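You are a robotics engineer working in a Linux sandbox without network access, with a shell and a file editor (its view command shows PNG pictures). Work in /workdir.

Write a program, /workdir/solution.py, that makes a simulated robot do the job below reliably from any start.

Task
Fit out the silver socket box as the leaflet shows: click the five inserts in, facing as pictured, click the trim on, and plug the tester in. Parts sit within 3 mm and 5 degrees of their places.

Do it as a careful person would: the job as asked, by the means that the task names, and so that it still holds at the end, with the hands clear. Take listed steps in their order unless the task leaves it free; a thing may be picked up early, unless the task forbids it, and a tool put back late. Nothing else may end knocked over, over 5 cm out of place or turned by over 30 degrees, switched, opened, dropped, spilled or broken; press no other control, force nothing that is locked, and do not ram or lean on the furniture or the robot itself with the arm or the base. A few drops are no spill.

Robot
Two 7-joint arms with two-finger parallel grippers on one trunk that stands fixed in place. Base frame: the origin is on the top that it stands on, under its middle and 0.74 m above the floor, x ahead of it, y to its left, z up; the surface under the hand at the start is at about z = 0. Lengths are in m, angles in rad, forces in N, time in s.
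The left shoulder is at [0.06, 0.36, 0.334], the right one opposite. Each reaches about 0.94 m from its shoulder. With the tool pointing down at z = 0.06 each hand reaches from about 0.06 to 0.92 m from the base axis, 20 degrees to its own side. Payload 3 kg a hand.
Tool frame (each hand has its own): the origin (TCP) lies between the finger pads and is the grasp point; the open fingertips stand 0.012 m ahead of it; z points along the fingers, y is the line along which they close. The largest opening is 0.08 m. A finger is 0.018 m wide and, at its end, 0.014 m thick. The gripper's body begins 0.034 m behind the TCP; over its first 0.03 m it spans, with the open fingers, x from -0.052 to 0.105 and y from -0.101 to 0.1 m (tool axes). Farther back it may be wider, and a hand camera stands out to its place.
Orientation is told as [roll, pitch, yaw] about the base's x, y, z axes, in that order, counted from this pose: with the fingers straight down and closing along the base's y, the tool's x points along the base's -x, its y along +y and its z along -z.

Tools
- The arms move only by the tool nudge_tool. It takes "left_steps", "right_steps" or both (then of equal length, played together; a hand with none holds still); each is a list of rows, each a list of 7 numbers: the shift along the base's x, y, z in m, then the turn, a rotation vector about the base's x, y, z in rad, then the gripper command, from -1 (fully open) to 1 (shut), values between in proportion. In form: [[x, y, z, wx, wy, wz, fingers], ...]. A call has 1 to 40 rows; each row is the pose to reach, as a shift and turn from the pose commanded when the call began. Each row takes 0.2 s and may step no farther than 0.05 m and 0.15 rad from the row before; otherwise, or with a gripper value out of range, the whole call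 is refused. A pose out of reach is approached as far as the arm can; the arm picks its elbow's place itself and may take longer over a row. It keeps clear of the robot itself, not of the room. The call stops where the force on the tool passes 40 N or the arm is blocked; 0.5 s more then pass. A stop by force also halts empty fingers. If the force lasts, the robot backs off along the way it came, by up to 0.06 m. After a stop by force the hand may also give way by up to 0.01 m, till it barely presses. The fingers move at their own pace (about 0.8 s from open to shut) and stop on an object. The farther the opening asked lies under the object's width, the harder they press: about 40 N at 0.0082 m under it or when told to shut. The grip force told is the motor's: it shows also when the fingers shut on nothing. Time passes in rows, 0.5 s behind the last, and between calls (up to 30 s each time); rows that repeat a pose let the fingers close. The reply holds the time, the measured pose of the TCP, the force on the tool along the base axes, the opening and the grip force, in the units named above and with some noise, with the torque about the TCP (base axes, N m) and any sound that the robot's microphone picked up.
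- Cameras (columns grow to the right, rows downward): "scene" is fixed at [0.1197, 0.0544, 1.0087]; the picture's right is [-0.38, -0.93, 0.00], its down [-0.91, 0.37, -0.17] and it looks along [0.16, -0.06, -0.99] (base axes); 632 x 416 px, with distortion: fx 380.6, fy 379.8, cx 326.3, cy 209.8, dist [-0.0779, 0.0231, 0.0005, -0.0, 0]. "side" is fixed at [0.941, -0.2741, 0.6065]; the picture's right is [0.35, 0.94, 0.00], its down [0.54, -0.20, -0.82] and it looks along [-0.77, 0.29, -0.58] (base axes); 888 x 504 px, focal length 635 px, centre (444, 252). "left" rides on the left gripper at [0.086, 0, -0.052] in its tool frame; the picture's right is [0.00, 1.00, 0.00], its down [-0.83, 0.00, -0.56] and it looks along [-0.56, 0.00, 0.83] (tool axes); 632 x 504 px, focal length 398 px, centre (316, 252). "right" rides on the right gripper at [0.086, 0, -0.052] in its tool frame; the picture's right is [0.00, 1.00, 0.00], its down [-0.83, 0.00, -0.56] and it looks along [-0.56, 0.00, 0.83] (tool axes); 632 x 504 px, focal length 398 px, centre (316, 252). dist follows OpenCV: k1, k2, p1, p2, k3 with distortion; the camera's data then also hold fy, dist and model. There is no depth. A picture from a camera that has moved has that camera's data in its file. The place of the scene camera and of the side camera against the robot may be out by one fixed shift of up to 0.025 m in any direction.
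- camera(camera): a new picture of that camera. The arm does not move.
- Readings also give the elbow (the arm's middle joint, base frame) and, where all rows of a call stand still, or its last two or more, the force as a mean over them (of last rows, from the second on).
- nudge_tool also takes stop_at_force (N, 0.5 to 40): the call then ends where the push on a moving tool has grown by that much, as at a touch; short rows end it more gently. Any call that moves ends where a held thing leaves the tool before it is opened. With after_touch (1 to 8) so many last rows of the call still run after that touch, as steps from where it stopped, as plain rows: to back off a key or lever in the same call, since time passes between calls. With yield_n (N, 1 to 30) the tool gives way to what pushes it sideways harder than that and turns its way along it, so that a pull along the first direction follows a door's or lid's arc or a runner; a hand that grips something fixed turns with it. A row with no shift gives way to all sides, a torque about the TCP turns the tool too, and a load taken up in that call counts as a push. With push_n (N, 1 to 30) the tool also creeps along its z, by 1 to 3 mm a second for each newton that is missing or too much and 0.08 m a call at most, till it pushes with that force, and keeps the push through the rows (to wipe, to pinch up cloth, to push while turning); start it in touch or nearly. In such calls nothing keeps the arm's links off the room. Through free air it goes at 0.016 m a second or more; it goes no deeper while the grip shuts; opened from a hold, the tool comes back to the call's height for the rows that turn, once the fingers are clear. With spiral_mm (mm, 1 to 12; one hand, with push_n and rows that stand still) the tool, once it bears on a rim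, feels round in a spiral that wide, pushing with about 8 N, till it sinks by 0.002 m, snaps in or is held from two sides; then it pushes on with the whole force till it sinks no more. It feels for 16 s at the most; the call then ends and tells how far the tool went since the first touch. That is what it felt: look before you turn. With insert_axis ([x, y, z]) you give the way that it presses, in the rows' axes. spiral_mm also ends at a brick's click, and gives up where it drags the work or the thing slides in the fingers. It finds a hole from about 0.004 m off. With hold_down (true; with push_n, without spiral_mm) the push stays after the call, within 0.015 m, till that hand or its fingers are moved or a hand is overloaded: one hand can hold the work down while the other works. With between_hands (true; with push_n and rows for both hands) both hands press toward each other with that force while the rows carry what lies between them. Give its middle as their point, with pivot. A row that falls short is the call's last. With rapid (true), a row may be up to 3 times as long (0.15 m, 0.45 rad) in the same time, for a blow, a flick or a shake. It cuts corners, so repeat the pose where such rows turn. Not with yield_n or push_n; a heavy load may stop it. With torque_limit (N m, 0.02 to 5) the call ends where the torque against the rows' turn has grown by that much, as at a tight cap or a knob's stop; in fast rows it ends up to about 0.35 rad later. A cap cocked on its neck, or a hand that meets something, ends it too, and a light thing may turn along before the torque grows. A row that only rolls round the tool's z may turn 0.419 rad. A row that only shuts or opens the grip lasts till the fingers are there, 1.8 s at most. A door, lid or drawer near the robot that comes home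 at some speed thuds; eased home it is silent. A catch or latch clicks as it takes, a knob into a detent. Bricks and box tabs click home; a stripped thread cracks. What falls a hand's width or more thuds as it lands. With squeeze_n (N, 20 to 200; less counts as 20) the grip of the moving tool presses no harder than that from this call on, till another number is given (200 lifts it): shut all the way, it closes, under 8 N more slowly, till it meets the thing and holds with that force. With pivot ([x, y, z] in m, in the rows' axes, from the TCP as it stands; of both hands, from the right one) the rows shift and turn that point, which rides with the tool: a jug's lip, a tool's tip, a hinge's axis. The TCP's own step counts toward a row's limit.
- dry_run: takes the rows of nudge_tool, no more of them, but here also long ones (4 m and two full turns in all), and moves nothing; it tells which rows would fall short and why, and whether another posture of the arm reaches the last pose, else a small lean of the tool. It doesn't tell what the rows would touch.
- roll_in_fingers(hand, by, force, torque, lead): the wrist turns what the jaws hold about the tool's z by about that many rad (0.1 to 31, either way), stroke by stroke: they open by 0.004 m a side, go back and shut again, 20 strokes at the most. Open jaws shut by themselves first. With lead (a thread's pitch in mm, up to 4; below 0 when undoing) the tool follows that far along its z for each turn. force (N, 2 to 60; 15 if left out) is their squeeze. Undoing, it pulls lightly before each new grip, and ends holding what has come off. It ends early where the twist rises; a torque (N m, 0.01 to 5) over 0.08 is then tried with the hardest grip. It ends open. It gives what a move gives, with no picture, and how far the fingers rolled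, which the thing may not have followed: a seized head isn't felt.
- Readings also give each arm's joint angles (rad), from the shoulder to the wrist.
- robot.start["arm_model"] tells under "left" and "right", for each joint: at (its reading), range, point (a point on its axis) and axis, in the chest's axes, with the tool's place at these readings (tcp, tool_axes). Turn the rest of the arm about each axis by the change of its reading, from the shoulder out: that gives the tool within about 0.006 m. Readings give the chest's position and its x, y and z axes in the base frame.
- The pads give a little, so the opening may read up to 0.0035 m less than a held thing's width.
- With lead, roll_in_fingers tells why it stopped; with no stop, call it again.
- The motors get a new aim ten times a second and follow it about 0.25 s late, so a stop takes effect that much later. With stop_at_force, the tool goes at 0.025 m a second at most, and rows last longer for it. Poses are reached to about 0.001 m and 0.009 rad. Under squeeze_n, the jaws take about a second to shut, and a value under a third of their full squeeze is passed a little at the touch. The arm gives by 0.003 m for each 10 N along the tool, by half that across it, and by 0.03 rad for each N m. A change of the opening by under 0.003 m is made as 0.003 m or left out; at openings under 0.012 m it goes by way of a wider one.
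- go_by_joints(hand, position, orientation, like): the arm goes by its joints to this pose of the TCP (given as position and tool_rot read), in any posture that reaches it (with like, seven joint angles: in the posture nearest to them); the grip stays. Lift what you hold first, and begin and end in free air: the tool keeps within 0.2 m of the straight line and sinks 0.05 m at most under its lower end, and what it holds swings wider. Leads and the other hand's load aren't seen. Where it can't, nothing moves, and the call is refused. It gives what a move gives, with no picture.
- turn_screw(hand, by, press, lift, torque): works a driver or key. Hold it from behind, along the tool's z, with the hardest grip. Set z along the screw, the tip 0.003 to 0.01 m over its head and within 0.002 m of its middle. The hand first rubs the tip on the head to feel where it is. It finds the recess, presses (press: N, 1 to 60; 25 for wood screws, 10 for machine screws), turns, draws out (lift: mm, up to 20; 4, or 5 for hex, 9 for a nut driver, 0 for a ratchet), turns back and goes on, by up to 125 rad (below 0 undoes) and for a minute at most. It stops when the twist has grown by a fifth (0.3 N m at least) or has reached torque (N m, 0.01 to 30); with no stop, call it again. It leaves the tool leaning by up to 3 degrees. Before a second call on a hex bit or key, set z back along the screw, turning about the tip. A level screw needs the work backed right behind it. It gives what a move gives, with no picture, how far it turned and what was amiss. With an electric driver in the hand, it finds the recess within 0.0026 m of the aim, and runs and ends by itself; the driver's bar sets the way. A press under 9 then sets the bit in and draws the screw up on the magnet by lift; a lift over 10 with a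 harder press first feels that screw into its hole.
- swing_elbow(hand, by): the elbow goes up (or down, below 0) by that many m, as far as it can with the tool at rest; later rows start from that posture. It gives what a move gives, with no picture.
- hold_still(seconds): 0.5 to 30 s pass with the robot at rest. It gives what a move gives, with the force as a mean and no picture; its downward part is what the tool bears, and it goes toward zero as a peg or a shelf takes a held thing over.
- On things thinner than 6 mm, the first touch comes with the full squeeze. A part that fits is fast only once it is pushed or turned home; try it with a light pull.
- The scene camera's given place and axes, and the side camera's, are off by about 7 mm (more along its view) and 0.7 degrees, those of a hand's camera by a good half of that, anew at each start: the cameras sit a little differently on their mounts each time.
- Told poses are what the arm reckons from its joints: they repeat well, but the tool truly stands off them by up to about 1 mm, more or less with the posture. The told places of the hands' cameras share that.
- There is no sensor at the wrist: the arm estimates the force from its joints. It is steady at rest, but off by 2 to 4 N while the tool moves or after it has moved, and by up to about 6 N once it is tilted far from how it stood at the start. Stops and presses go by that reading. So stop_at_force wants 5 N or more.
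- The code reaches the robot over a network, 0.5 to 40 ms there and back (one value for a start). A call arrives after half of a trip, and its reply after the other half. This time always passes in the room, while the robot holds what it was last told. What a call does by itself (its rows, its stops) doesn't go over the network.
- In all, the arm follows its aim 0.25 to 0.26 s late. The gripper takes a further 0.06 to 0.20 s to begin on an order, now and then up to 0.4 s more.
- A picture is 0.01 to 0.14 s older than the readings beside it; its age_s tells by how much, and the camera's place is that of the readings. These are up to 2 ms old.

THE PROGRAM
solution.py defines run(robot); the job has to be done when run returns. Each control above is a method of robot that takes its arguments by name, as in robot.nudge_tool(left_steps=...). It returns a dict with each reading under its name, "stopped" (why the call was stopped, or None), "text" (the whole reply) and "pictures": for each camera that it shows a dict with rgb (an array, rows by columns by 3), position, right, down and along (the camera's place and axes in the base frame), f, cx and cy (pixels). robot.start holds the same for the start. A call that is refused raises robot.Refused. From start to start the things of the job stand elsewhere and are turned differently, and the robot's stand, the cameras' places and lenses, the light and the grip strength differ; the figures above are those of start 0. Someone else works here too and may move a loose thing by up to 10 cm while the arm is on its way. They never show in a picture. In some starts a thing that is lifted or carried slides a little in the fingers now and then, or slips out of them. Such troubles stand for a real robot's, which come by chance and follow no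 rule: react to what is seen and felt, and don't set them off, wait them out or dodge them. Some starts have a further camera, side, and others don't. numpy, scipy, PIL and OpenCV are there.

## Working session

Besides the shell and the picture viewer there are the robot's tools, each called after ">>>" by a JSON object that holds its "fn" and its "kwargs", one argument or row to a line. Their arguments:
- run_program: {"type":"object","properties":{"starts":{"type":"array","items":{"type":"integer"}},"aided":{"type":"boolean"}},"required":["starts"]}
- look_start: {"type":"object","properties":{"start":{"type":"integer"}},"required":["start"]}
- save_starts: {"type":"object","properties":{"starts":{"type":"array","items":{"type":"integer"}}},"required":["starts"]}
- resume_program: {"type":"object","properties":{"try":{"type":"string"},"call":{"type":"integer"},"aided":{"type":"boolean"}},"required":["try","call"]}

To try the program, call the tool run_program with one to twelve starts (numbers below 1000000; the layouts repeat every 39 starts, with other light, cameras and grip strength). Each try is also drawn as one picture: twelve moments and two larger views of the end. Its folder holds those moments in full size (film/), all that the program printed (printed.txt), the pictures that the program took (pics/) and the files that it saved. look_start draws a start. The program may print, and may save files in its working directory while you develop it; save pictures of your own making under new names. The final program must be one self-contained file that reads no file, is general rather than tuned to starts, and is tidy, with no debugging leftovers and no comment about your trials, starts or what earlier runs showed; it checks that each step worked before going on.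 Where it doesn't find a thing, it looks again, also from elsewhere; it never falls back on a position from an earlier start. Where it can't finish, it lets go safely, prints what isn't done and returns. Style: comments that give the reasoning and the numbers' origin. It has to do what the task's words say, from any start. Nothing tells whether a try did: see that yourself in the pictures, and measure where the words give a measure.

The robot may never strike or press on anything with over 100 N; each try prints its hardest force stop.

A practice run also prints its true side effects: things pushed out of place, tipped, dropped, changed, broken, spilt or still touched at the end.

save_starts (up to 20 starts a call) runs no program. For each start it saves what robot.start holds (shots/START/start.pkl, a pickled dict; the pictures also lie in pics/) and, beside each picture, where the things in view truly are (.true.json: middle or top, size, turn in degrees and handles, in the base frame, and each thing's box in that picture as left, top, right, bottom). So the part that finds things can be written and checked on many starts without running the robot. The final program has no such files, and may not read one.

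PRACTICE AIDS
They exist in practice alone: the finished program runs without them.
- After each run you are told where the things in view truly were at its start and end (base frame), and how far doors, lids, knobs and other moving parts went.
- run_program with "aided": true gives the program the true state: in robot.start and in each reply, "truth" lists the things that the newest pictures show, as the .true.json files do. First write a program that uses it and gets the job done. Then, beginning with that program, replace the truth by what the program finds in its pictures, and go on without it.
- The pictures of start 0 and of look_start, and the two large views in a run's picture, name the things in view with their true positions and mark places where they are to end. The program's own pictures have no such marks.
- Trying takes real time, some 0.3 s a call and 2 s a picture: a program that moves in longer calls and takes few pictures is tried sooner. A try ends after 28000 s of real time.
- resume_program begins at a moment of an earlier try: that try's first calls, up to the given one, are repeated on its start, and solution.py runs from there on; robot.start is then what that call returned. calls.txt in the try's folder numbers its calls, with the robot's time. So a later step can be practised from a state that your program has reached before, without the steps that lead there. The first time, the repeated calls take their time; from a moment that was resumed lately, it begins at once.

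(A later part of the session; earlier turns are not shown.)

```bash
cd /workdir; cat dev/parts/e_plan.py
```

```text
# ---------------------------------------------------------------------------------- planning

# A grip's hold is the tool's pose in the part's axes.
Grip = namedtuple("Grip", "hold width opening cost crooked", defaults=[False])
Goal = namedtuple("Goal", "pose slack cost")            # slack: how far above it one may let go
Plan = namedtuple("Plan", "name hand grip goal posture")    # posture: standing off the part
Stance = namedtuple("Stance", "cost hand index posture there")  # postures: standing off, and there
AMPLE = 0.01            # the room that a plan must leave, so that small surprises do not upset it
SCANT = 0.002           # the room that is enough once the hand is there
PACES = np.array([1, 1, 1, 0.25, 0.25, 0.25])           # a radian takes as long as 0.25 m
STAND_OFF = 0.075       # the camera's axis crosses the fingers' this far ahead of the TCP
CARRY_FLOOR = 0.068     # carried things pass 18 mm over the fitted box, and no higher than that
ROUTE_STEPS = 30
SHY = 0.03              # the robot refuses to bring its links closer together than this
PARK = np.array([0, -0.8, 0, 2.5, 0, 1.44, 0])          # folded, the hand high over its own side
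# Postures to start solving from: elbow up, leaning and lying to either side, wrist either way.
SEEDS = np.array([[*arm, roll] for roll in (-2, 0.5) for arm in (
    (0.7, 0, 0, 2.4, 0, 0.8), (0.2, 0.2, 0.6, 2.4, 0, 0.8), (0.2, -0.5, 0.9, 2.7, 0.8, 0.7),
    (-0.2, -1.3, 1.6, 2.7, 1.5, 1.3), (1.4, -0.5, -0.9, 2.7, -0.8, 0.7),
    (1.8, -1.3, -1.6, 2.7, -1.5, 1.3), (0.6, 0.7, 1.0, 2.0, -0.7, 1.0))])


class Bench:
    """Where things are, and the room that they take."""

    def __init__(self, shoulders):
        self.poses, self.leaflet, self.rest = {}, None, None
        base = np.eye(4)
        # The robot's own trunk: the camera pole with its round foot and plate, and the arms' feet.
        self.trunk = [(pose_at(axes=turn(a * DEG * Z)), (-0.043, -0.018, 0), (0.043, 0.018, 0.09))
                      for a in (0, 45, 90, 135)]
        self.trunk += [(base, (-0.11, -0.025, 0.088), (0.074, 0.025, 0.108)),
                       (pose_at(0.1 * Z, turn(-10 * DEG * Y)), (-0.02, -0.017, 0), (0.02, 0.017, 1))]
        for shoulder in shoulders:
            foot = pose_at(shoulder * [1, 1, 0])
            self.trunk += [(foot, (-0.155, -0.1, 0), (0.03, 0.1, 0.025)),
                           (foot, (-0.13, -0.065, 0), (0.07, 0.065, 0.14)),
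                           (foot, (-0.055, -0.055, 0), (0.055, 0.055, 0.2))]
        # The robot lets no hand within 0.1 m of an arm's first axis; margins add the last 3 mm.
        self.shunned = [(base, (x, y, 0), (x, y, 0.15), 0.097) for x, y, _ in shoulders]

    def place_box(self, poses):
        """Enter the box at the mean of the poses, flat on the bench."""
        mean = np.mean(poses, axis=0)
        heading = np.arctan2(mean[1, 0], mean[0, 0])
        self.poses["box"] = SHAPES["box"].resting(mean[:3, 3], turn(heading * Z))

    def things(self, *without):
        """Cuboids for all that stands on the bench."""
        cuboids = list(self.trunk)
        for name, pose in self.poses.items():
            if name not in without:
                cuboids += SHAPES[name].placed(pose)
        if self.leaflet is not None:
            cuboids += [(self.leaflet @ pose_at(axes=LEAN), (-0.21, 0, -0.03), (0.21, 0.3, 0)),
                        (self.leaflet, (-0.15, 0.1, 0), (0.15, 0.195, 0.18))]
        if self.rest is not None:
            cuboids += [(self.rest, (x - 0.003, -0.036, 0), (x + 0.003, 0.036, 0.012))
                        for x in (-0.078, 0.078)]
            cuboids += [(self.rest, (-0.078, -0.008, 0), (0.078, 0.008, 0.005))]
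        return cuboids

    def solids(self, *without):
        """The things, the bench top, and the bench's back board and the wall at its left end."""
        # Until the box is found, they are taken to leave the folded arms just enough room.
        x, y = self.poses["box"][:2, 3] if "box" in self.poses else (0.25, -0.13)
        room = [((-2, -2, -1), (2, 2, 0)), ((x + 0.5, -2, 0), (2, 2, 0.3)),
                ((-2, y + 0.68, 0), (2, 2, 2))]
        return Solids(self.things(*without) + self.shunned + [(np.eye(4), *ends) for ends in room])

    def seat(self, name):
        """Where the leaflet wants a part."""
        if name == "trim":
            place = (0, 0, 4)
        elif name == "tester":
            place = (BAYS[INSERTS.index("white insert")], 0, 8 + 18.5)
        else:
            place = (BAYS[INSERTS.index(name)], 0, -11)
        return self.poses["box"] @ pose_at(np.multiply(place, MM))

    def sockets(self, name):
        """The poses that a part has if it has dropped into a seat, its own or another."""
        if name in INSERTS:
            return [self.seat(other) for other in INSERTS[INSERTS.index(name):]]
        return [self.seat(name)] if name in DEPTH else []

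    def free_places(self, name, count=4):
        """Roomy spots of the bench near the part and in easy reach."""
        places = grid(np.arange(0.15, 0.5, 0.02), np.arange(-0.44, 0.45, 0.02), [0.01])
        room = Solids(self.things(name)).distance(places)
        from_shoulder = np.hypot(places[:, 0] - 0.06, np.abs(places[:, 1]) - 0.36)
        merit = (np.minimum(room, 0.12) + np.minimum(from_shoulder - 0.32, 0)
                 - 0.1 * np.linalg.norm(places - self.poses[name][:3, 3], axis=1))
        chosen = []
        for k in np.argsort(-merit):
            if room[k] > 0.055 and all(np.linalg.norm(places[k] - p) > 0.12 for p in chosen):
                chosen.append(places[k])
        return chosen[:count]


def pinches(name):
    """Each pinch: closing axis, width, cost, and places for the pads' middle, the best first."""
    if name == "trim":
        # The fingertips end 2 mm above the frame's underside, as it is flush with the box's
        # sides. Where there is no room across the frame, its middle bars serve.
        return [(Y, 58, 0, grid((0, 26, -26, 52, -52), [0], [7])), (X, 57.6, 2, grid([0], [0], [7]))]
    if name == "tester":
        return [(X, 40, 0, grid([0], (0, 8, -8), (2, 9, -7))),
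                (Y, 36, 0, grid((0, 9, -9), [0], (2, 9, -7))),
                (Z, 35, 2, grid((0, 9, -9), (13, 16, -13, -16), [0]))]
    along = (0, 11, -11)
    return [(Y, 45, 0, grid(along, [0], (17, 22))), (X, 45, 0.3, grid([0], along, (17, 22))),
            (Y, 40.7, 1, grid(along, [0], (-4, -12))), (X, 40.7, 1, grid([0], along, (-4, -12))),
            (Z, 38, 3, grid(along, along, [0]))]


def crooked_pinches(name, up):
    """Pinches across a block's upright edges. The block may twist in them, but it stays level."""
    upright = np.eye(3)[np.abs(up).argmax()] * np.sign(up)
    corners = grid(*zip(*SHAPES[name].cuboids[0])) / MM
    corners = np.vstack([corners, -corners])
    top = (corners @ upright).max()
    for angle in (22.5, 45, 67.5, 112.5, 135, 157.5) if name != "trim" else ():
        axis = turn(angle * DEG * upright) @ np.roll(upright, 1)
        middles = grid((0, 6, -6), (top - 4, top - 12)) @ np.array([np.cross(axis, upright), upright])
        yield axis, np.ptp(corners @ axis), 0, middles


def grips(name, pose, crooked):
    """Ways to take a part that lies in this pose."""
    up = pose[2, :3]
    leans = (0, 15, -15) if name == "trim" else (0, *range(15, 70, 10), *range(-15, -70, -10))
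    kinds = crooked_pinches(name, up) if crooked else pinches(name)
    for (axis, width, cost, middles), sign, lean in itertools.product(kinds, (1, -1), leans):
        if abs(up @ axis) < 0.72:
            along = turn(lean * DEG * axis) @ unit(axis * (up @ axis) - up)
            axes = np.c_[np.cross(sign * axis, along), sign * axis, along]
            for middle in middles * MM:
                # The pads' middle is 3 mm ahead of the TCP.
                yield Grip(backed(pose_at(middle, axes), 3 * MM), width * MM, None,
                           cost + min(150 * np.linalg.norm(middle - middles[0] * MM), 2)
                           + 20 * np.linalg.norm(middle[:2]), crooked)


def pushing_grips(name):
    """Upright grips for pushing a part home: the fingertips then end 2 mm over the box."""
    height, width = {"trim": (10, 58), "tester": (10, 36)}.get(name, (25, 45))
    return [Grip(pose_at(height * MM * Z, turn(yaw * Z) @ DOWN), width * MM, (width + 8) * MM, 0)
            for yaw in (0, np.pi)]


def lean_of(tool):
    return np.arccos(np.clip(-tool[..., 2, 2], -1, 1))


def raised(name, tool, hold):
    """The tool moved up or down until the part in it is at carrying height."""
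    return shifted(tool, (CARRY_FLOOR - SHAPES[name].bottom(tool @ inverse(hold))) * Z)


def lifts(name, tool, hold):
    """Tool paths to carrying height: straight up or, after the first 10 mm, slanting any way."""
    rise = max(raised(name, tool, hold)[2, 3] - tool[2, 3] - 0.01, 0.005) * Z
    free = shifted(tool, 0.01 * Z)
    slants = [0 * X, *(length * turn(k * np.pi / 4 * Z) @ X for length in (0.03, 0.08) for k in range(8))]
    return np.array([[tool, free, *line(free, np.r_[rise + slant, 0, 0, 0], 5)] for slant in slants])


def routes(start, end, count=ROUTE_STEPS):
    """Tool paths with their costs: turning either way round, on the way or in the open middle."""
    change = end[:3, :3] @ start[:3, :3].T
    heading = np.arctan2(change[1, 0] - change[0, 1], change[0, 0] + change[1, 1])
    tip = turn_vector(turn(-heading * Z) @ change)
    a, b = start[:3, 3], end[:3, 3]
    hub = np.array([0.29, np.clip(b[1], -0.05, 0.05), max(a[2], b[2]) + 0.03 * np.linalg.norm(tip)])
    for yaw in (heading, heading - np.copysign(2 * np.pi, heading)):
        for extra, stops in enumerate(([[*a, 0], [*b, 1]], [[*a, 0], [*hub, 0.5], [*b, 1]],
                                       [[*a, 0], [*hub, 0], [*hub, 1], [*b, 1]])):
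            stops = np.array(stops)
            legs = np.diff(stops, axis=0) * PACES[:4] * [1, 1, 1, np.hypot(yaw, np.linalg.norm(tip))]
            way = np.r_[0, np.cumsum(np.linalg.norm(legs, axis=1) + 1e-9)]
            at = np.array([np.interp(np.linspace(0, way[-1], count + 1)[1:], way, column)
                           for column in stops.T]).T
            path = np.tile(np.eye(4), (count, 1, 1))
            path[:, :3, :3] = turn(at[:, 3:] * yaw * Z) @ turn(at[:, 3:] * tip) @ start[:3, :3]
            path[:, :3, 3] = at[:, :3]
            yield way[-1] + 0.05 * extra, path


class Planner:
    """Chooses grips, postures and paths for one arm at a time; the other one is parked."""

    def __init__(self, arms, bench):
        self.arms, self.bench = arms, bench
        self.refused = {hand: [] for hand in HANDS}     # postures that could not be reached
        self.chance = np.random.default_rng(0)

    def spare(self, hand, q, solids):
        """For each posture, the arm's room to the solids, itself, its twin and its joint stops."""
        def body(arm, postures):
            centres = [arm.centres(postures), transform(arm.pose(postures), PALM[::2, :3])]
            return np.concatenate(centres, 1), np.r_[arm.spheres[:, 3], PALM[::2, 3]]

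        def apart(a, a_radii, b, b_radii):
            between = np.linalg.norm(a[:, :, None] - b[:, None], axis=-1)
            return (between - a_radii[:, None] - b_radii).min((1, 2)) - SHY

        arm, flat = self.arms[hand], q.reshape(-1, 7)
        centres, radii = body(arm, flat)
        link = np.r_[arm.link, np.full(len(radii) - len(arm.link), 6)]
        links, outer, inner = (link > 0) & (link < 6), link >= 4, link == 0
        room = np.min([(solids.distance(centres[:, links]) - radii[links]).min(1),
                       apart(centres[:, outer], radii[outer], centres[:, inner], radii[inner]),
                       apart(centres[:, ~inner], radii[~inner],
                             *body(self.arms[HANDS[hand == "left"]], PARK[None])),
                       0.15 * arm.room(flat)], axis=0)
        return room.reshape(q.shape[:-1])

    def strain(self, hand, q):
        """A cost for postures (... x k x 7) that come near a joint stop or lay the elbow low."""
        arm = self.arms[hand]
        return (ramp(arm.room(q).min(-1), 0.25, 0) * 1.5
                + ramp(np.abs(q[..., 1]).max(-1), 0.8, 1.7) * 0.7)

    def stances(self, hand, tools, now, back=0.0):
        """The ways for an arm to reach the tool poses from that far back along the fingers."""
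        if not len(tools):
            return []
        arm, seeds = self.arms[hand], np.vstack([now, SEEDS])
        index = np.repeat(np.arange(len(tools)), len(seeds))
        q, good = arm.solve(np.tile(seeds, (len(tools), 1)), np.array(tools)[index])
        for k in np.flatnonzero(good):
            same = (index[:k] == index[k]) & good[:k]
            good[k] = not (np.abs(q[:k][same] - q[k]).max(1) < 0.3).any()
        q, index = q[good], index[good]
        if not len(q):
            return []
        ways = np.array([[backed(tools[k], d) for d in np.linspace(0, back, 4)] for k in index])
        q, good = arm.follow(q, ways, True)
        for posture in self.refused[hand]:
            good &= np.abs(q[:, -1] - posture).max(1) > 0.2
        room = self.spare(hand, q, self.bench.solids()).min(1)
        cost = (self.strain(hand, q) + ramp(room, 0.025, AMPLE)
                + 0.2 * np.linalg.norm(q[:, -1] - now, axis=1))
        return [Stance(cost[k], hand, index[k], q[k, -1], q[k, 0])
                for k in np.flatnonzero(good & (room > AMPLE))]

    def joint_path(self, hand, start, end, gap):
        """Postures to pass through with an empty hand, or None.

        Two trees of straight legs grow from the ends toward random postures until they meet."""
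        arm, solids, spheres = self.arms[hand], self.bench.solids(), hand_balls(gap)

        def room(q):
            # The hand stays over the bench, where things have been seen, and under the pole's top.
            tool = arm.pose(q)
            return np.min([self.spare(hand, q, solids), clearance(solids, tool, spheres),
                           tool[:, 0, 3] + 0.06, 0.68 - tool[:, 2, 3]], axis=0)

        def farthest(a, b):
            q = np.linspace(a, b, int(np.abs(b - a).max() / 0.04) + 2)
            # 25 mm are wanted, but an end that has less can only be left by degrees.
            wanted = (at_ends - 2 * MM + 0.02 * np.abs(q[:, None] - ends).max(2)).min(1)
            return q[np.cumprod(room(q[1:]) >= np.minimum(wanted[1:], 0.025)).sum()]

        def grow(tree, target):
            branch = min(tree, key=lambda path: np.linalg.norm(path[-1] - target))
            reached = farthest(branch[-1], target)
            arrived = np.allclose(reached, target)
            tree.append([*branch, reached if arrived else 0.8 * reached + 0.2 * branch[-1]])
            return arrived

        def above(q):
            tool = arm.pose(q)
            shift = 0.3 * (np.array([0.3, 0.1 * SIDE[hand], 0.5]) - tool[:3, 3])
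            return arm.solve(q[None], shifted(tool, shift)[None])[0][0]

        ends = np.array([start, end])
        at_ends, trees = room(ends), ([[start]], [[end]])
        if grow(trees[0], end):
            return [end]
        for k in range(300):
            middle = self.chance.dirichlet((1, 1, 1)) @ np.array([start, end, PARK])
            target = above(ends[k]) if k < 2 else middle + self.chance.normal(0, 0.2 + k / 300, 7)
            grow(trees[k % 2], np.clip(target, arm.low, arm.high))
            if grow(trees[1 - k % 2], trees[k % 2][-1][-1]):
                break
        else:
            return None
        rest, path = trees[0][-1][1:] + trees[1][-1][::-1], [start]
        while rest:
            skip = next(k for k in reversed(range(len(rest)))
                        if not k or np.allclose(farthest(path[-1], rest[k]), rest[k]))
            path, rest = [*path, rest[skip]], rest[skip + 1:]
        return path[1:]

    def passing(self, name, grip, path):
        """Along a tool path, the room of the hand and that of the part in it."""
        shape = SHAPES[name]
        part = transform(inverse(grip.hold), np.vstack([shape.corners(), shape.edges["point"][::3]]))
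        return np.array([clearance(self.bench.solids(name), path, hand_balls(grip.width)),
                         clearance(Solids(self.bench.things(name)), path, balls(part, 0))])

    def lift(self, hand, name, grip, take, now, margin):
        """The plainest clear path up for a part just taken, and the posture at its end."""
        paths = lifts(name, take, grip.hold)
        if self.passing(name, grip, take)[1] < -3 * MM:
            paths = paths[:1]       # it sits inside something
        q, good = self.arms[hand].follow(now, paths[:, 2::2], margin > SCANT)
        spare = self.spare(hand, q, self.bench.solids(name)).min(1)
        cost = np.linalg.norm(paths[:, -1, :2, 3] - take[:2, 3], axis=1) - 4 * np.minimum(spare, 0.02)
        for k in np.argsort(cost):
            if good[k] and spare[k] > margin:
                room = self.passing(name, grip, paths[k])
                if (room > np.minimum(room[:, :1] - MM, margin)).all():
                    return paths[k], q[k, -1]
        return None, None

    def carry(self, hand, name, grip, take, now, ends, margin):
        """The cheapest way to take a part to one of the ends: cost, goal and tool path, or None."""
        up, now = self.lift(hand, name, grip, take, now, margin)
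        if up is None:
            return None
        options, solids = [], self.bench.solids(name)
        for cost, goal, release in ends:
            over = raised(name, release, grip.hold)
            down = [*line(over, offset(over, release), 2), backed(release, 0.03), backed(release, 0.06)]
            options += [(cost + length, goal, np.array([*route, *down]))
                        for length, route in routes(up[-1], over)]
        costs, goals, paths = zip(*options)
        q, good = self.arms[hand].follow(now, np.array(paths), margin > SCANT)
        costs = costs + self.strain(hand, q)
        for k in sorted(np.flatnonzero(good), key=costs.item):
            if self.spare(hand, q[k], solids).min() > margin:
                room = self.passing(name, grip, paths[k][:ROUTE_STEPS]).min(0)
                if room.min() > max(min(margin + 4 * MM, room[0] - MM, room[-1] - MM), margin / 2):
                    return costs[k], goals[k], np.array([*up, *paths[k][:ROUTE_STEPS]])
        return None

    def takeable(self, name, pose, candidates, margin):
        """Those of the grips that have room, each with the opening that leaves most of it."""
        around = self.bench.solids(name).near(pose[:3, 3], 0.25)
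        beside = Solids(self.bench.things(name)).near(pose[:3, 3], 0.15)
        itself = Solids(SHAPES[name].placed(pose))
        for grip in candidates:
            tool = pose @ grip.hold
            way = np.array([backed(tool, d) for d in (0, 0.01, 0.02, 0.035, 0.05, STAND_OFF)])
            if (lean_of(tool) > 70 * DEG
                    or clearance(itself, way[:3], hand_balls(grip.width + 3 * MM)).min() < 0
                    or clearance(around, way, PALM).min() < margin / 2
                    or clearance(around, tool, finger_balls(grip.width)) < margin / 10):
                continue
            room, opening = max(
                (min(clearance(beside, way, finger_balls(grip.width + 2 * play)).min(), play),
                 grip.width + 2 * play) for play in MM * np.array([2, 3, 5, 8]))
            if room > margin / 6:
                cost = grip.cost + 3 * ramp(room, 5 * MM, MM) + 2 * lean_of(tool) ** 2
                yield grip._replace(opening=opening, cost=cost + lean_of(tool))

    def ends(self, name, grip, goals, margin):
        """For each goal at which the hand can open: a cost, the goal, and the lowest tool pose."""
        goals = [goal for goal in goals if lean_of(goal.pose @ grip.hold) < 70 * DEG]
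        if not goals:
            return []
        solids, rises = self.bench.solids(name), np.unique(np.linspace(0, goals[0].slack, 10))
        tools = np.array([[shifted(goal.pose @ grip.hold, rise * Z) for rise in rises] for goal in goals])
        fingers = np.vstack([finger_balls(grip.width), finger_balls(grip.width + 8 * MM)])
        free = ((clearance(solids, tools, fingers) > margin / 12)
                & (clearance(solids, tools, PALM) > margin / 2))
        return [(goal.cost + 3 * lean_of(row[0]) ** 2 + 20 * rises[ok.argmax()], goal, row[ok.argmax()])
                for goal, row, ok in zip(goals, tools, free) if ok.any()]

    def transfer(self, name, pose, goals, now, barred, crooked=False):
        """A good way to bring a part from its pose to one of the goals in one grip, or None."""
        candidates = sorted(self.takeable(name, pose, grips(name, pose, crooked), AMPLE),
                            key=lambda grip: grip.cost)
        pairs = ((grip, self.ends(name, grip, goals, AMPLE)) for grip in candidates)
        pairs, tried = (pair for pair in pairs if pair[1]), []
        while batch := list(itertools.islice(pairs, 12)):
            takes, found = [pose @ grip.hold for grip, _ in batch], []
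            # Of each grip's ends only the nearest few are played through.
            ends = [sorted(((end[0] + np.linalg.norm(offset(take, end[2]) * PACES), end) for end in some),
                           key=lambda pair: pair[0])[:8] for take, (_, some) in zip(takes, batch)]
            stances = [stance for hand in HANDS for stance in self.stances(hand, takes, now[hand], STAND_OFF)
                       if not any(hand == other and near(takes[stance.index], tool, 0.015, 8 * DEG)
                                  for other, tool in barred)]
            stances.sort(key=lambda s: s.cost + batch[s.index][0].cost + ends[s.index][0][0])
            for cost, hand, k, posture, there in stances:
                if sum(hand == h and np.abs(there - q).max() < 0.15 for h, q in tried) >= 2 - bool(found):
                    continue
                tried.append((hand, there))
                grip = batch[k][0]
                way = self.carry(hand, name, grip, takes[k], there, [end for _, end in ends[k]], AMPLE)
                if way:
                    found.append((cost + grip.cost + way[0], Plan(name, hand, grip, way[1], posture)))
                if len(found) == 4:
                    break
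            if found:
                return min(found, key=lambda pair: pair[0])[1]
        return None

    def seats(self, name):
        """A part may be let go once its seat guides it; the rest of the way it is pressed."""
        slack = {"trim": 3 * MM, "tester": 6 * MM}.get(name, 18 * MM)
        return [Goal(self.bench.seat(name) @ pose_at(axes=turn(k * np.pi * Z)), slack, 0)
                for k in range(1 + SHAPES[name].twofold)]

    def on_bench(self, name, ups):
        shape, things = SHAPES[name], Solids(self.bench.things(name))
        poses = [(shape.resting(place, axes), 0.3 * rank)
                 for rank, place in enumerate(self.bench.free_places(name))
                 for axes in turns_with(ups, 45)]
        return [Goal(pose, 0, cost) for pose, cost in poses
                if things.distance(transform(pose, shape.edges["point"])).min() > 0.015]

    def onward(self, name, pose):
        """Sets of goals that bring a part on: its seat, or else a more nearly upright rest."""
        yield self.seats(name)
        if pose[2, 2] < -0.7:
            yield self.on_bench(name, (Y, -Y) if name == "tester" else FLANKS)
        elif pose[2, 2] < 0.9 and name != "tester":
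            yield self.on_bench(name, [Z])
        elif pose[2, 2] < 0.9 and "stand" in self.bench.poses:
            yield [Goal(self.bench.poses["stand"] @ pose_at(0.03 * Z, turn(k * np.pi * Z)), 0, 0)
                   for k in range(2)]

    def aside(self, name, now, barred, helps):
        """A transfer to another spot of the bench, if possible to a pose that helps."""
        pose = self.bench.poses[name]
        goals = self.on_bench(name, [SHAPES[name].nearest_up(pose)])
        for _ in range(12):
            plan = (self.transfer(name, pose, goals, now, barred)
                    or self.transfer(name, pose, goals, now, barred, crooked=True))
            if plan is None or helps(plan.goal.pose):
                break
            goals = [goal for goal in goals if goal is not plan.goal]
        return plan

    def next_move(self, name, now, barred):
        """The next transfer of a part: onward, or first to where it can be taken better."""
        def advance(pose, bars=()):
            plans = (self.transfer(name, pose, goals, now, bars) for goals in self.onward(name, pose))
            return next((plan for plan in plans if plan), None)

        return advance(self.bench.poses[name], barred) or self.aside(name, now, barred, advance)

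    def make_room(self, name, now, barred):
        """For a part that is hemmed in, a transfer that takes one of its loose neighbours away."""
        def frees(changes):
            bench = copy.copy(self.bench)
            bench.poses = {key: pose for key, pose in {**poses, **changes}.items() if pose is not None}
            return Planner(self.arms, bench).next_move(name, now, barred)

        poses, gone = self.bench.poses, {}
        apart = {other: Solids(SHAPES[other].placed(poses[other])).distance(poses[name][:3, 3])
                 for other in PARTS[PARTS.index(name) + 1:] if other in poses}
        for nearest in sorted((other for other in apart if apart[other] < 0.2), key=apart.get):
            gone[nearest] = None
            for other in reversed(gone) if frees(gone) else ():
                if plan := self.aside(other, now, barred, lambda pose: frees({**gone, other: pose})):
                    return plan
        return None
```

```bash
cd /workdir; cat dev/parts/d_arm.py dev/parts/f_body.py dev/debug.py; cat dev/lg.sh dev/ctx.sh dev/ed.py dev/show.py dev/lib.py
```

```text
# -------------------------------------------------------------------------------------- arms

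def balls(points, radius):
    points = np.reshape(points, (-1, 3))
    return np.c_[points, np.full(len(points), radius)]


# As spheres: the gripper's body (0.2 m across, from 0.034 m behind the TCP), its camera, the
# camera's strut, and the block that stands out by 0.052 m on the other side.
PALM = np.vstack([
    balls(grid([-8, 8], np.linspace(-90, 90, 11), [-48]), 15),
    balls(grid([0], np.linspace(-76, 76, 7), [-70, -92]), 30),
    balls((92, 0, -61), 22),
    balls(np.linspace((72, 0, -75), (36, 0, -95), 4), 10),
    balls(grid([-46], [-12, 0, 12], [-45, -59, -73]), 8.5)]) * MM


def finger_balls(gap):
    """Fingers are 18 mm wide, end 12 mm past the TCP 14 mm thick, and flare toward the palm."""
    one = np.vstack([balls(grid([-5.5, 0, 5.5], [3.5, 10.5], [8.5, 2, -4.5]), 4),
                     balls(grid([-5, 5], [13], [-13]), 6.5),
                     balls(grid([-5, 5], [19], [-23, -31]), 7)]) * MM
    one[:, 1] += gap / 2
    return np.vstack([one, one * [1, -1, 1, 1]])


def hand_balls(gap):
    return np.vstack([PALM, finger_balls(gap)])


def clearance(solids, poses, spheres):
    """Least distance to the solids of spheres that ride on each of the poses."""
    return (solids.distance(transform(poses, spheres[:, :3])) - spheres[:, 3]).min(-1)


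class Arm:
    """Kinematics and bulk of one arm. Methods take stacks of postures (n x 7)."""

    def __init__(self, model, chest):
        self.zero = np.array(model["at"])
        self.low, self.high = np.array(model["range"]).T
        self.points = transform(chest, np.array(model["point"]))
        self.axes = unit(np.array(model["axis"]) @ chest[:3, :3].T)
        self.tool = chest @ pose_at(model["tcp"],
                                    turn(turn_vector(np.array(model["tool_axes"]).T)))
        self.twists = np.zeros((7, 4, 4))
        self.twists[:, :3, :3] = np.cross(np.eye(3), self.axes[:, None])
        self.twists[:, :3, 3] = np.cross(self.points, self.axes)
        self.shoulder = shoulder = self.points[1]
        upper, elbow, wrist, flange = self.points[[2, 3, 4, 6]]
        # The links of this kind of arm are tubes of about 0.06 m radius; the forearm runs out
        # into a thinner bar 0.08 m to one side of the wrist, mirrored between the two arms.
        forearm = self.axes[4] * np.sign(self.axes[4] @ (wrist - elbow))
        back, aside = -self.tool[:3, 2], -np.sign(shoulder[1]) * self.axes[5]
        parts = [
            (0, 0.065, [shoulder + s * self.axes[1] for s in (-0.065, 0, 0.065)]),
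            (0, 0.065, [shoulder - 0.07 * Z]),
            (0, 0.048, [shoulder - s * Z for s in (0.13, 0.17, 0.21, 0.25)]),
            (1, 0.065, [shoulder + s * (upper - shoulder) for s in (0.3, 0.5, 0.7, 0.9)]),
            (2, 0.062, [elbow + s * self.axes[3] for s in (-0.055, 0, 0.055)]),
            (4, 0.06, [wrist - s * forearm for s in (0.32, 0.26, 0.2)]),
            (4, 0.036, [wrist - s * forearm + 0.075 * aside for s in (0.16, 0.11, 0.06)]),
            (4, 0.05, [wrist + s * aside for s in (0, 0.04, 0.08)]),
            (5, 0.048, [flange + s * back for s in (0.03, 0.07, 0.11, 0.15)])]
        self.link = np.array([link for link, _, points in parts for _ in points])
        self.spheres = np.vstack([balls(points, radius) for _, radius, points in parts])

    def frames(self, q):
        angle = (q - self.zero)[..., None, None]
        frames = (np.eye(4) + np.sin(angle) * self.twists
                  + (1 - np.cos(angle)) * (self.twists @ self.twists))
        for j in range(1, 7):
            frames[..., j, :, :] = frames[..., j - 1, :, :] @ frames[..., j, :, :]
        return frames

    def pose(self, q):
        return self.frames(q)[..., 6, :, :] @ self.tool

    def centres(self, q):
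        frames = self.frames(q)[..., self.link, :, :]
        return transform(frames, self.spheres[:, None, :3])[..., 0, :]

    def room(self, q):
        """The angle left to the nearest joint stop."""
        return np.minimum(q - self.low, self.high - q).min(-1)

    def _linearise(self, q, goals):
        frames = self.frames(q)
        tool = frames[:, 6] @ self.tool
        axes = (frames[..., :3, :3] @ self.axes[..., None])[..., 0]
        levers = tool[:, None, :3, 3] - transform(frames, self.points[:, None])[..., 0, :]
        columns = np.concatenate([np.cross(axes, levers), axes], -1)
        jacobian = columns.swapaxes(1, 2)
        error = np.c_[goals[:, :3, 3] - tool[:, :3, 3],
                      turn_vector(goals[:, :3, :3] @ tool[:, :3, :3].swapaxes(1, 2))]
        return jacobian, columns @ np.linalg.inv(jacobian @ columns + 1e-4 * np.eye(6)), error

    def solve(self, seeds, goals):
        """Postures for the goals, eased off the joint stops, and which of them get there."""
        q = seeds.copy()
        for round_ in range(36):
            jacobian, solver, error = self._linearise(q, goals)
            ease = (np.clip(q, self.low + 0.3, self.high - 0.3) - q)[..., None] * (round_ < 30)
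            step = (ease + solver @ (error[..., None] - jacobian @ ease))[..., 0]
            step /= np.maximum(1, np.abs(step).max(1, keepdims=True) / 0.4)
            q = np.clip(q + step, self.low, self.high)
        return q, np.abs(error).max(1) < MM

    def follow(self, q, paths, strict):
        """Postures along tool paths (n x k poses), and which paths can be followed.

        Like nudge_tool, it moves the joints by as little as it can. Near a singular posture they
        race all the same, which a strict test allows less than a lenient one."""
        q, postures, good = np.broadcast_to(q, (len(paths), 7)), [], np.ones(len(paths), bool)
        for goals in paths.swapaxes(0, 1):
            before = q
            for _ in range(2):
                _, solver, error = self._linearise(q, goals)
                q = q + np.clip((solver @ error[..., None])[..., 0], -0.5, 0.5)
            good &= (np.abs(error).max(1) < 0.03) & (self.room(q) > 0)
            good &= np.abs(q - before).max(1) < (0.45 if strict else 0.75)
            postures.append(q)
        return np.stack(postures, 1), good


def looking(target, distance, yaw=0.0, slant=0.0):
    """The tool pose whose camera looks at the target, slant away from straight down."""
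    axes = turn(yaw * Z) @ turn((np.arccos(CAMERA_ALONG[2]) - slant) * Y) @ DOWN
    return pose_at(target - axes @ (CAMERA_AT + distance * CAMERA_ALONG), axes)


# ------------------------------------------------------------------------------------ motion

OPEN = 0.08
UP = np.r_[Z, 0, 0, 0]      # as a row's shift and turn


class Trouble(Exception):
    """A step did not come off."""


class Body:
    """The robot's controls in terms of tool poses, and its newest readings."""

    def __init__(self, robot):
        self.robot, self.reading = robot, robot.start
        self.cameras = {
            hand: Camera(inverse(self.tool(hand)) @ told_pose(robot.start["pictures"][hand]))
            for hand in HANDS}
        self.asked_gap = {hand: OPEN for hand in HANDS}
        self.clicks = 0

    def tool(self, hand):
        axes = Rotation.from_euler("xyz", self.reading[hand + "_tool_rot"]).as_matrix()
        return pose_at(self.reading[hand + "_position"], axes @ DOWN)

    def joints(self, hand):
        return np.array(self.reading[hand + "_joint angles"])

    def gap(self, hand):
        return self.reading[hand + "_finger_gap"]

    def force(self, hand):
        return np.array(self.reading[hand + "_wrist_force"])

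    def picture(self, hand):
        picture = self.robot.camera(camera=hand)["pictures"][hand]
        return View(picture, self.cameras[hand], self.gap(hand))

    def _note(self, reply):
        self.reading = reply
        self.clicks += any(sound in str(reply.get("heard")) for sound in ("snap", "click"))
        return not reply["stopped"]

    def rows(self, hand, steps, **options):
        """Play shifts and turns from the commanded pose; whether they ran to their end."""
        fingers = float(np.clip(1 - 2 * self.asked_gap[hand] / OPEN, -1, 1))
        rows = [[*map(float, step), fingers] for step in steps]
        return self._note(self.robot.nudge_tool(**{hand + "_steps": rows}, **options))

    def move(self, hand, poses, pace=0.03, **options):
        """Go through the poses by at most pace a row; whether the last one was reached."""
        way = [self.tool(hand)]
        for pose in poses:
            step = offset(way[-1], pose)
            count = max(np.linalg.norm(step[:3]) / pace, np.linalg.norm(step[3:]) / 0.11)
            way += list(line(way[-1], step, int(count) + 1))
        while len(way) > 1:
            # A call takes 40 rows, and its turn has to stay under a half turn to be unambiguous.
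            steps = list(itertools.takewhile(lambda step: np.linalg.norm(step[3:]) < 2.9,
                                             (offset(self.tool(hand), pose) for pose in way[1:41])))
            way = way[len(steps):]
            if not (self.rows(hand, steps, **options) and near(self.tool(hand), way[0], 4 * MM, 2 * DEG)):
                return False
        return True

    def settle(self, hand, pose, points):
        """Correct the tool until points that ride on it are over their places for the pose.

        A move ends up to 1 mm and 0.009 rad off. The joints stick and then jump, so each
        correction takes only half of what is left."""
        for _ in range(6):
            miss = transform(pose, points) - transform(self.tool(hand), points)
            if self.reading["stopped"] or np.abs(miss[:, :2]).max() < 0.35 * MM:
                break
            self.rows(hand, [offset(self.tool(hand), pose) * [0.5, 0.5, 0, 0.5, 0.5, 0.5]])

    def lower(self, hand, height, force, pace=1.2 * MM):
        """Go straight down until the height or the force is reached."""
        tool = self.tool(hand)
        return self.move(hand, [shifted(tool, (height - tool[2, 3]) * Z)], pace, stop_at_force=force)

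    def wiggle(self, hand, shift):
        """Circle a part that hangs on its seat's rim while bearing down, so that it slips in.

        The arm's spring presses with 13 N at most and lets it sink by only 4 mm. The robot's own
        spiral would run on down a deep seat and strike the fingertips on the box."""
        share = np.linspace(0.05, 1, 20)
        radius, angle = 1.6 * MM * np.sin(np.pi * share), 6 * np.pi * share
        shifts = np.c_[radius * np.cos(angle), radius * np.sin(angle), -4 * MM * np.sqrt(share)]
        self.rows(hand, np.c_[shifts + shift, np.zeros((20, 3))])

    def withdraw(self, hand, distance):
        """Draw the tool back along its fingers; a jolt just before may stop the first tries."""
        pose = backed(self.tool(hand), distance)
        return any(self.move(hand, [pose], 0.01, stop_at_force=15) for _ in range(4))

    def set_gap(self, hand, gap):
        if abs(gap - self.asked_gap[hand]) > MM:
            self.asked_gap[hand] = gap
            # The fingers may start up to 0.6 s late: the repeated rows wait for them.
            self.rows(hand, np.zeros((3, 6)))

    def go(self, hand, tool, posture):
        try:
            return self._note(self.robot.go_by_joints(
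                hand=hand, position=tool[:3, 3].tolist(), like=posture.tolist(),
                orientation=Rotation.from_matrix(tool[:3, :3] @ DOWN).as_euler("xyz").tolist()))
        except self.robot.Refused:
            return False




# ---- DEBUG ONLY
import time as _time, traceback as _tb, pickle as _pk
np.set_printoptions(precision=1,suppress=True,linewidth=220)
_LOG=open('log.txt','w');_S={'n':0,'truth':{}}
def _log(*a): print(*a,file=_LOG,flush=True)
def _p(T): return None if T is None else np.r_[T[:3,3]*1000,Rotation.from_matrix(T[:3,:3]).as_euler('xyz')/DEG]
def _o(a,b): return offset(a,b)*np.repeat([1000,1/DEG],3)
class _Spy:
    def __init__(s,r):
        s.r=r;s.start=dict(r.start);s.Refused=r.Refused
        if not all(h in s.start['pictures'] for h in HANDS):
            s.start.update(r.hold_still(seconds=.5));s.start['pictures']={h:r.camera(camera=h)['pictures'][h] for h in HANDS}
    def __getattr__(s,k):
        def f(**kw):
            try: r=getattr(s.r,k)(**kw)
            except s.r.Refused as e: _log('   REFUSED',k,e,kw.get('like'),_S['f'].body.joints(kw.get('hand','left')).tolist());raise
            _S['n']+=1
            h=kw.get('hand') or kw.get('camera') or ('left' if 'left_steps' in kw else 'right')
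            if k in('camera','dry_run'): _log('  #%d'%_S['n'],k,h)
            else: _log('  #%d t%.0f'%(_S['n'],r['t']),k[:5],h[0],np.array(r[h+'_position'])*1000,np.array(r[h+'_tool_rot'])/DEG,'F',np.array(r[h+'_wrist_force']),'gap %.1f'%(r[h+'_finger_gap']*1000),r['stopped'] or '',('HEARD '+r['heard']) if 'heard' in r else '', ('dq %.2f'%np.abs(np.array(kw['like'])-r[h+'_joint angles']).max()) if 'like' in kw else '')
            for t in r.get('truth',[]):
                old=_S['truth'].get(t['name']);new=(*t['centre'],t['yaw'],t['tilt'])
                if old!=new: _log('       true',t['name'],new)
                _S['truth'][t['name']]=new
            return r
        return f
def _wrap(owner,name,show):
    old=getattr(owner,name) if owner else globals()[name]
    def f(*a,**k):
        t=_time.process_time();r=old(*a,**k);_log(name,show(r,*a),'(%.1fs)'%(_time.process_time()-t));return r
    setattr(owner,name,f) if owner else globals().__setitem__(name,f)
_nm=lambda sh:[k for k,v in [*SHAPES.items(),*HELD.items()] if v is sh][0]
_wrap(None,'find',lambda r,n,v,o,th,*a:f'{n} {th} {r.score:.2f} {_p(r.pose)}')
_wrap(None,'refit',lambda r,v,sh,p,o:f'{_nm(sh)} {r.score:.2f} {_p(r.pose)} d{_o(p,r.pose)}')
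_wrap(None,'find_seated',lambda r,v,sh,p,o:f'{_nm(sh)} {r.score:.2f} {_p(r.pose)} d{_o(p[0],r.pose) if len(p) else 0}')
_wrap(None,'find_held',lambda r,v,sh,h,o,m:f'{_nm(sh)} {r.score:.2f} d{_o(inverse(h),inverse(v.tool)@r.pose)}')
_wrap(None,'confirm',lambda r,v,sh,p,o:f'{_nm(sh)} {len(v)} {r.score:.2f} {_p(r.pose)}')
_wrap(None,'find_leaflet',lambda r,v:f'{r.score:.2f} {_p(r.pose)}')
_wrap(None,'calibrate',lambda r,v,b:f'{len(v)} {r.score:.2f} {_p(r.pose)} mount {_p(v[0].camera.mount)}')
for _k in('next_move','make_room'): _wrap(Planner,_k,lambda r,s,n,*a:f'{n} '+('NONE' if r is None else f'{r.hand} take {_p(s.bench.poses[getattr(r,"name",n)]@r.grip.hold)} goal {_p(r.goal.pose)} slack {r.goal.slack} open {r.grip.opening:.3f}'))
_wrap(Fitter,'box_in',lambda r,s,v,g,n,*a:f'{_o(s.bench.seat(n),r@inverse(s.bench.poses["box"])@s.bench.seat(n))}')
_pic=Body.picture
def _picture(s,h):
    v=_pic(s,h);_S.setdefault('views',[]).append((_S['n'],h,v.tool,s.gap(h),v.camera.mount,v.camera.grey,dict(_S['f'].bench.poses),_S['f'].bench.leaflet,_S['f'].bench.rest,list(_S['f'].fitted),{k:s.joints(k) for k in HANDS}));return v
Body.picture=_picture
_init=Fitter.__init__
def _i(s,r): _init(s,r);_S['f']=s
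Fitter.__init__=_i
_ti=Trouble.__init__
def _t(s,*a): _ti(s,*a);_log('TROUBLE',*a)
Trouble.__init__=_t
_fit=Fitter.fit
def _f(s,n): _log('=====',n);return _fit(s,n)
Fitter.fit=_f
_run=run
def run(robot):
    try: _run(_Spy(robot))
    except Exception: _log(_tb.format_exc());raise
    finally: _pk.dump(_S.get('views'),open('views.pkl','wb'))
#!/bin/sh
# lg.sh run [from-pattern]: condensed log
awk -v p="${2:-.}" '$0~p{on=1} on' /workdir/runs/$1*/log.txt | grep -v '^       true \|go_by.*  dq 0.0\| camera ' | sed 's/stopped in row \([0-9]*\) ([a-z]* hand): the force on the tool changed.*tool got/TOUCH r\1/; s/; the commanded pose is now the measured one//; s/  */ /g; s/(0.[0-9]s)//' | cut -c1-170
#!/bin/sh
# ctx.sh run pattern before after [count]
grep -v ' camera \|true socket box\|true trim rest\|true keypad' /workdir/runs/$1*/log.txt | grep -B$3 -A$4 -m${5:-1} "$2" | sed 's/stopped in row \([0-9]*\) ([a-z]* hand): the force on the tool changed.*tool got/TOUCH r\1/; s/; the commanded pose is now the measured one//; s/  */ /g; s/(0.[0-9]s)//' | cut -c1-170
def sub(part,old,new,end=None):
    import glob
    p=glob.glob(f'/workdir/dev/parts/{part}_*')[0];s=open(p).read()
    assert s.count(old)==1,(s.count(old),old)
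    i=s.index(old);j=i+len(old) if end is None else s.index(end,i+1)
    open(p,'w').write(s[:i]+new+s[j:])
# show.py run n n n ... : raw views with the bench map overlaid
from lib import *
RV=runviews(sys.argv[1]);ims=[]
for a in sys.argv[2:]:
    if '_' in a: RV=runviews(a);continue
    v=getview(RV,int(a));ims.append(draw(v,[(n,p) for n,p in v.bench.poses.items()],k=1))
w=3 if len(ims)>4 else 2
while len(ims)%w: ims.append(ims[0]*0)
cv2.imwrite('../v/a.png',np.vstack([np.hstack(ims[k:k+w]) for k in range(0,len(ims),w)]))
from common import *
import glob as _g
exec(compile(''.join(open(f).read() for f in sorted(_g.glob('/workdir/dev/parts/*.py'))),'/workdir/dev/all.py','exec'))
open('/workdir/dev/all.py','w').write(''.join(open(f).read() for f in sorted(_g.glob('/workdir/dev/parts/*.py'))))
CAM=pose_at(CAMERA_AT,turn(turn_vector(np.array([[0,1,0],[-.8268,0,-.5625],CAMERA_ALONG]).T)))
def mkview(f,cam,gap=.08):
    p=loadpic(f);told=pose_at(p['position'],turn(turn_vector(np.array([p['right'],p['down'],p['along']]).T)))
    v=View(p,cam,gap);v.raw=p['rgb'];v.file=f;return v
TN={'red insert':'red breaker insert','white insert':'white socket insert','black insert':'black socket insert','blue insert':'blue charger insert','green insert':'green network insert','tester':'yellow socket tester','trim':'black trim frame','stand':'tester stand'}
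def tpose(T,n):
    t=T.get(TN[n])
    if not t: return None
    R=turn(t['yaw']*DEG*Z)
    if n=='tester': R=R@turn(t['tilt']*DEG*X); return pose_at(t['centre']+R[:,2]*.01,R)
    return pose_at(t['centre'],R)
def err(n,a,b):
    o=min([offset(b@pose_at(axes=turn(k*np.pi*Z)),a) for k in range(1+SHAPES[n].twofold)],key=lambda o:np.linalg.norm(o[3:]))
    return np.round(np.r_[o[:3]*1000,o[3:]/DEG],1)
def draw(v,items,k=2,crop=None,others=()):
    im=cv2.resize(np.clip(v.rgb[:,:,::-1]*150,0,255).astype(np.uint8),None,fx=k,fy=k,interpolation=cv2.INTER_CUBIC)
    for n,p in items:
        m=match(v,SHAPES[n],p,others,3)
        for uv,mi,tr in zip(v.project(m.edges['point']),m.miss,m.trust):
            cv2.circle(im,tuple(((uv+.5)*k-.5).round().astype(int).tolist()),1,(0,255,0) if tr>.5 and abs(mi)<1 else (0,255,255) if tr>.5 else (255,0,255),-1)
    if crop is not None:
        c=((v.project(items[0][1][:3,3])+.5)*k);im=cv2.getRectSubPix(im,(crop,crop),tuple(c.tolist()))
    return im[::-1,::-1]
def runviews(run):
    d=sorted(glob.glob(f'/workdir/runs/{run}')+[]or glob.glob(f'/workdir/runs/{run}*'))[0];L=pickle.load(open(d+'/views.pkl','rb'))
    fs=[f for f in sorted(glob.glob(d+'/pics/*.png'),key=lambda f:int(f.split('/')[-1].split('_')[0])) if '/000_' not in f]
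    return {l[0]:(f,l) for f,l in zip(fs[-len(L):],L)}
def getview(RV,n,s=0):
    f,(k,h,tool,gap,mount,grey,poses,leaf,rest,fitted,q)=RV[n];c=Camera(inverse(tool)@told_pose(loadpic(f)));c.mount=mount;c.grey=grey
    v=View(loadpic(f),c,gap);v.hand=h;v.q=q;v.fitted=fitted;v.file=f;v.gap=gap
    S=start(s);arms={h:Arm(S['arm_model'][h],pose_at(S['chest position'])) for h in HANDS}
    b=Bench([a.shoulder for a in arms.values()]);b.poses=dict(poses);b.leaflet=leaf;b.rest=rest;v.bench=b;v.arms=arms
    return v
def pp(T): return None if T is None else np.round(np.r_[T[:3,3]*1000,Rotation.from_matrix(T[:3,:3]).as_euler('xyz')/DEG],1)
```

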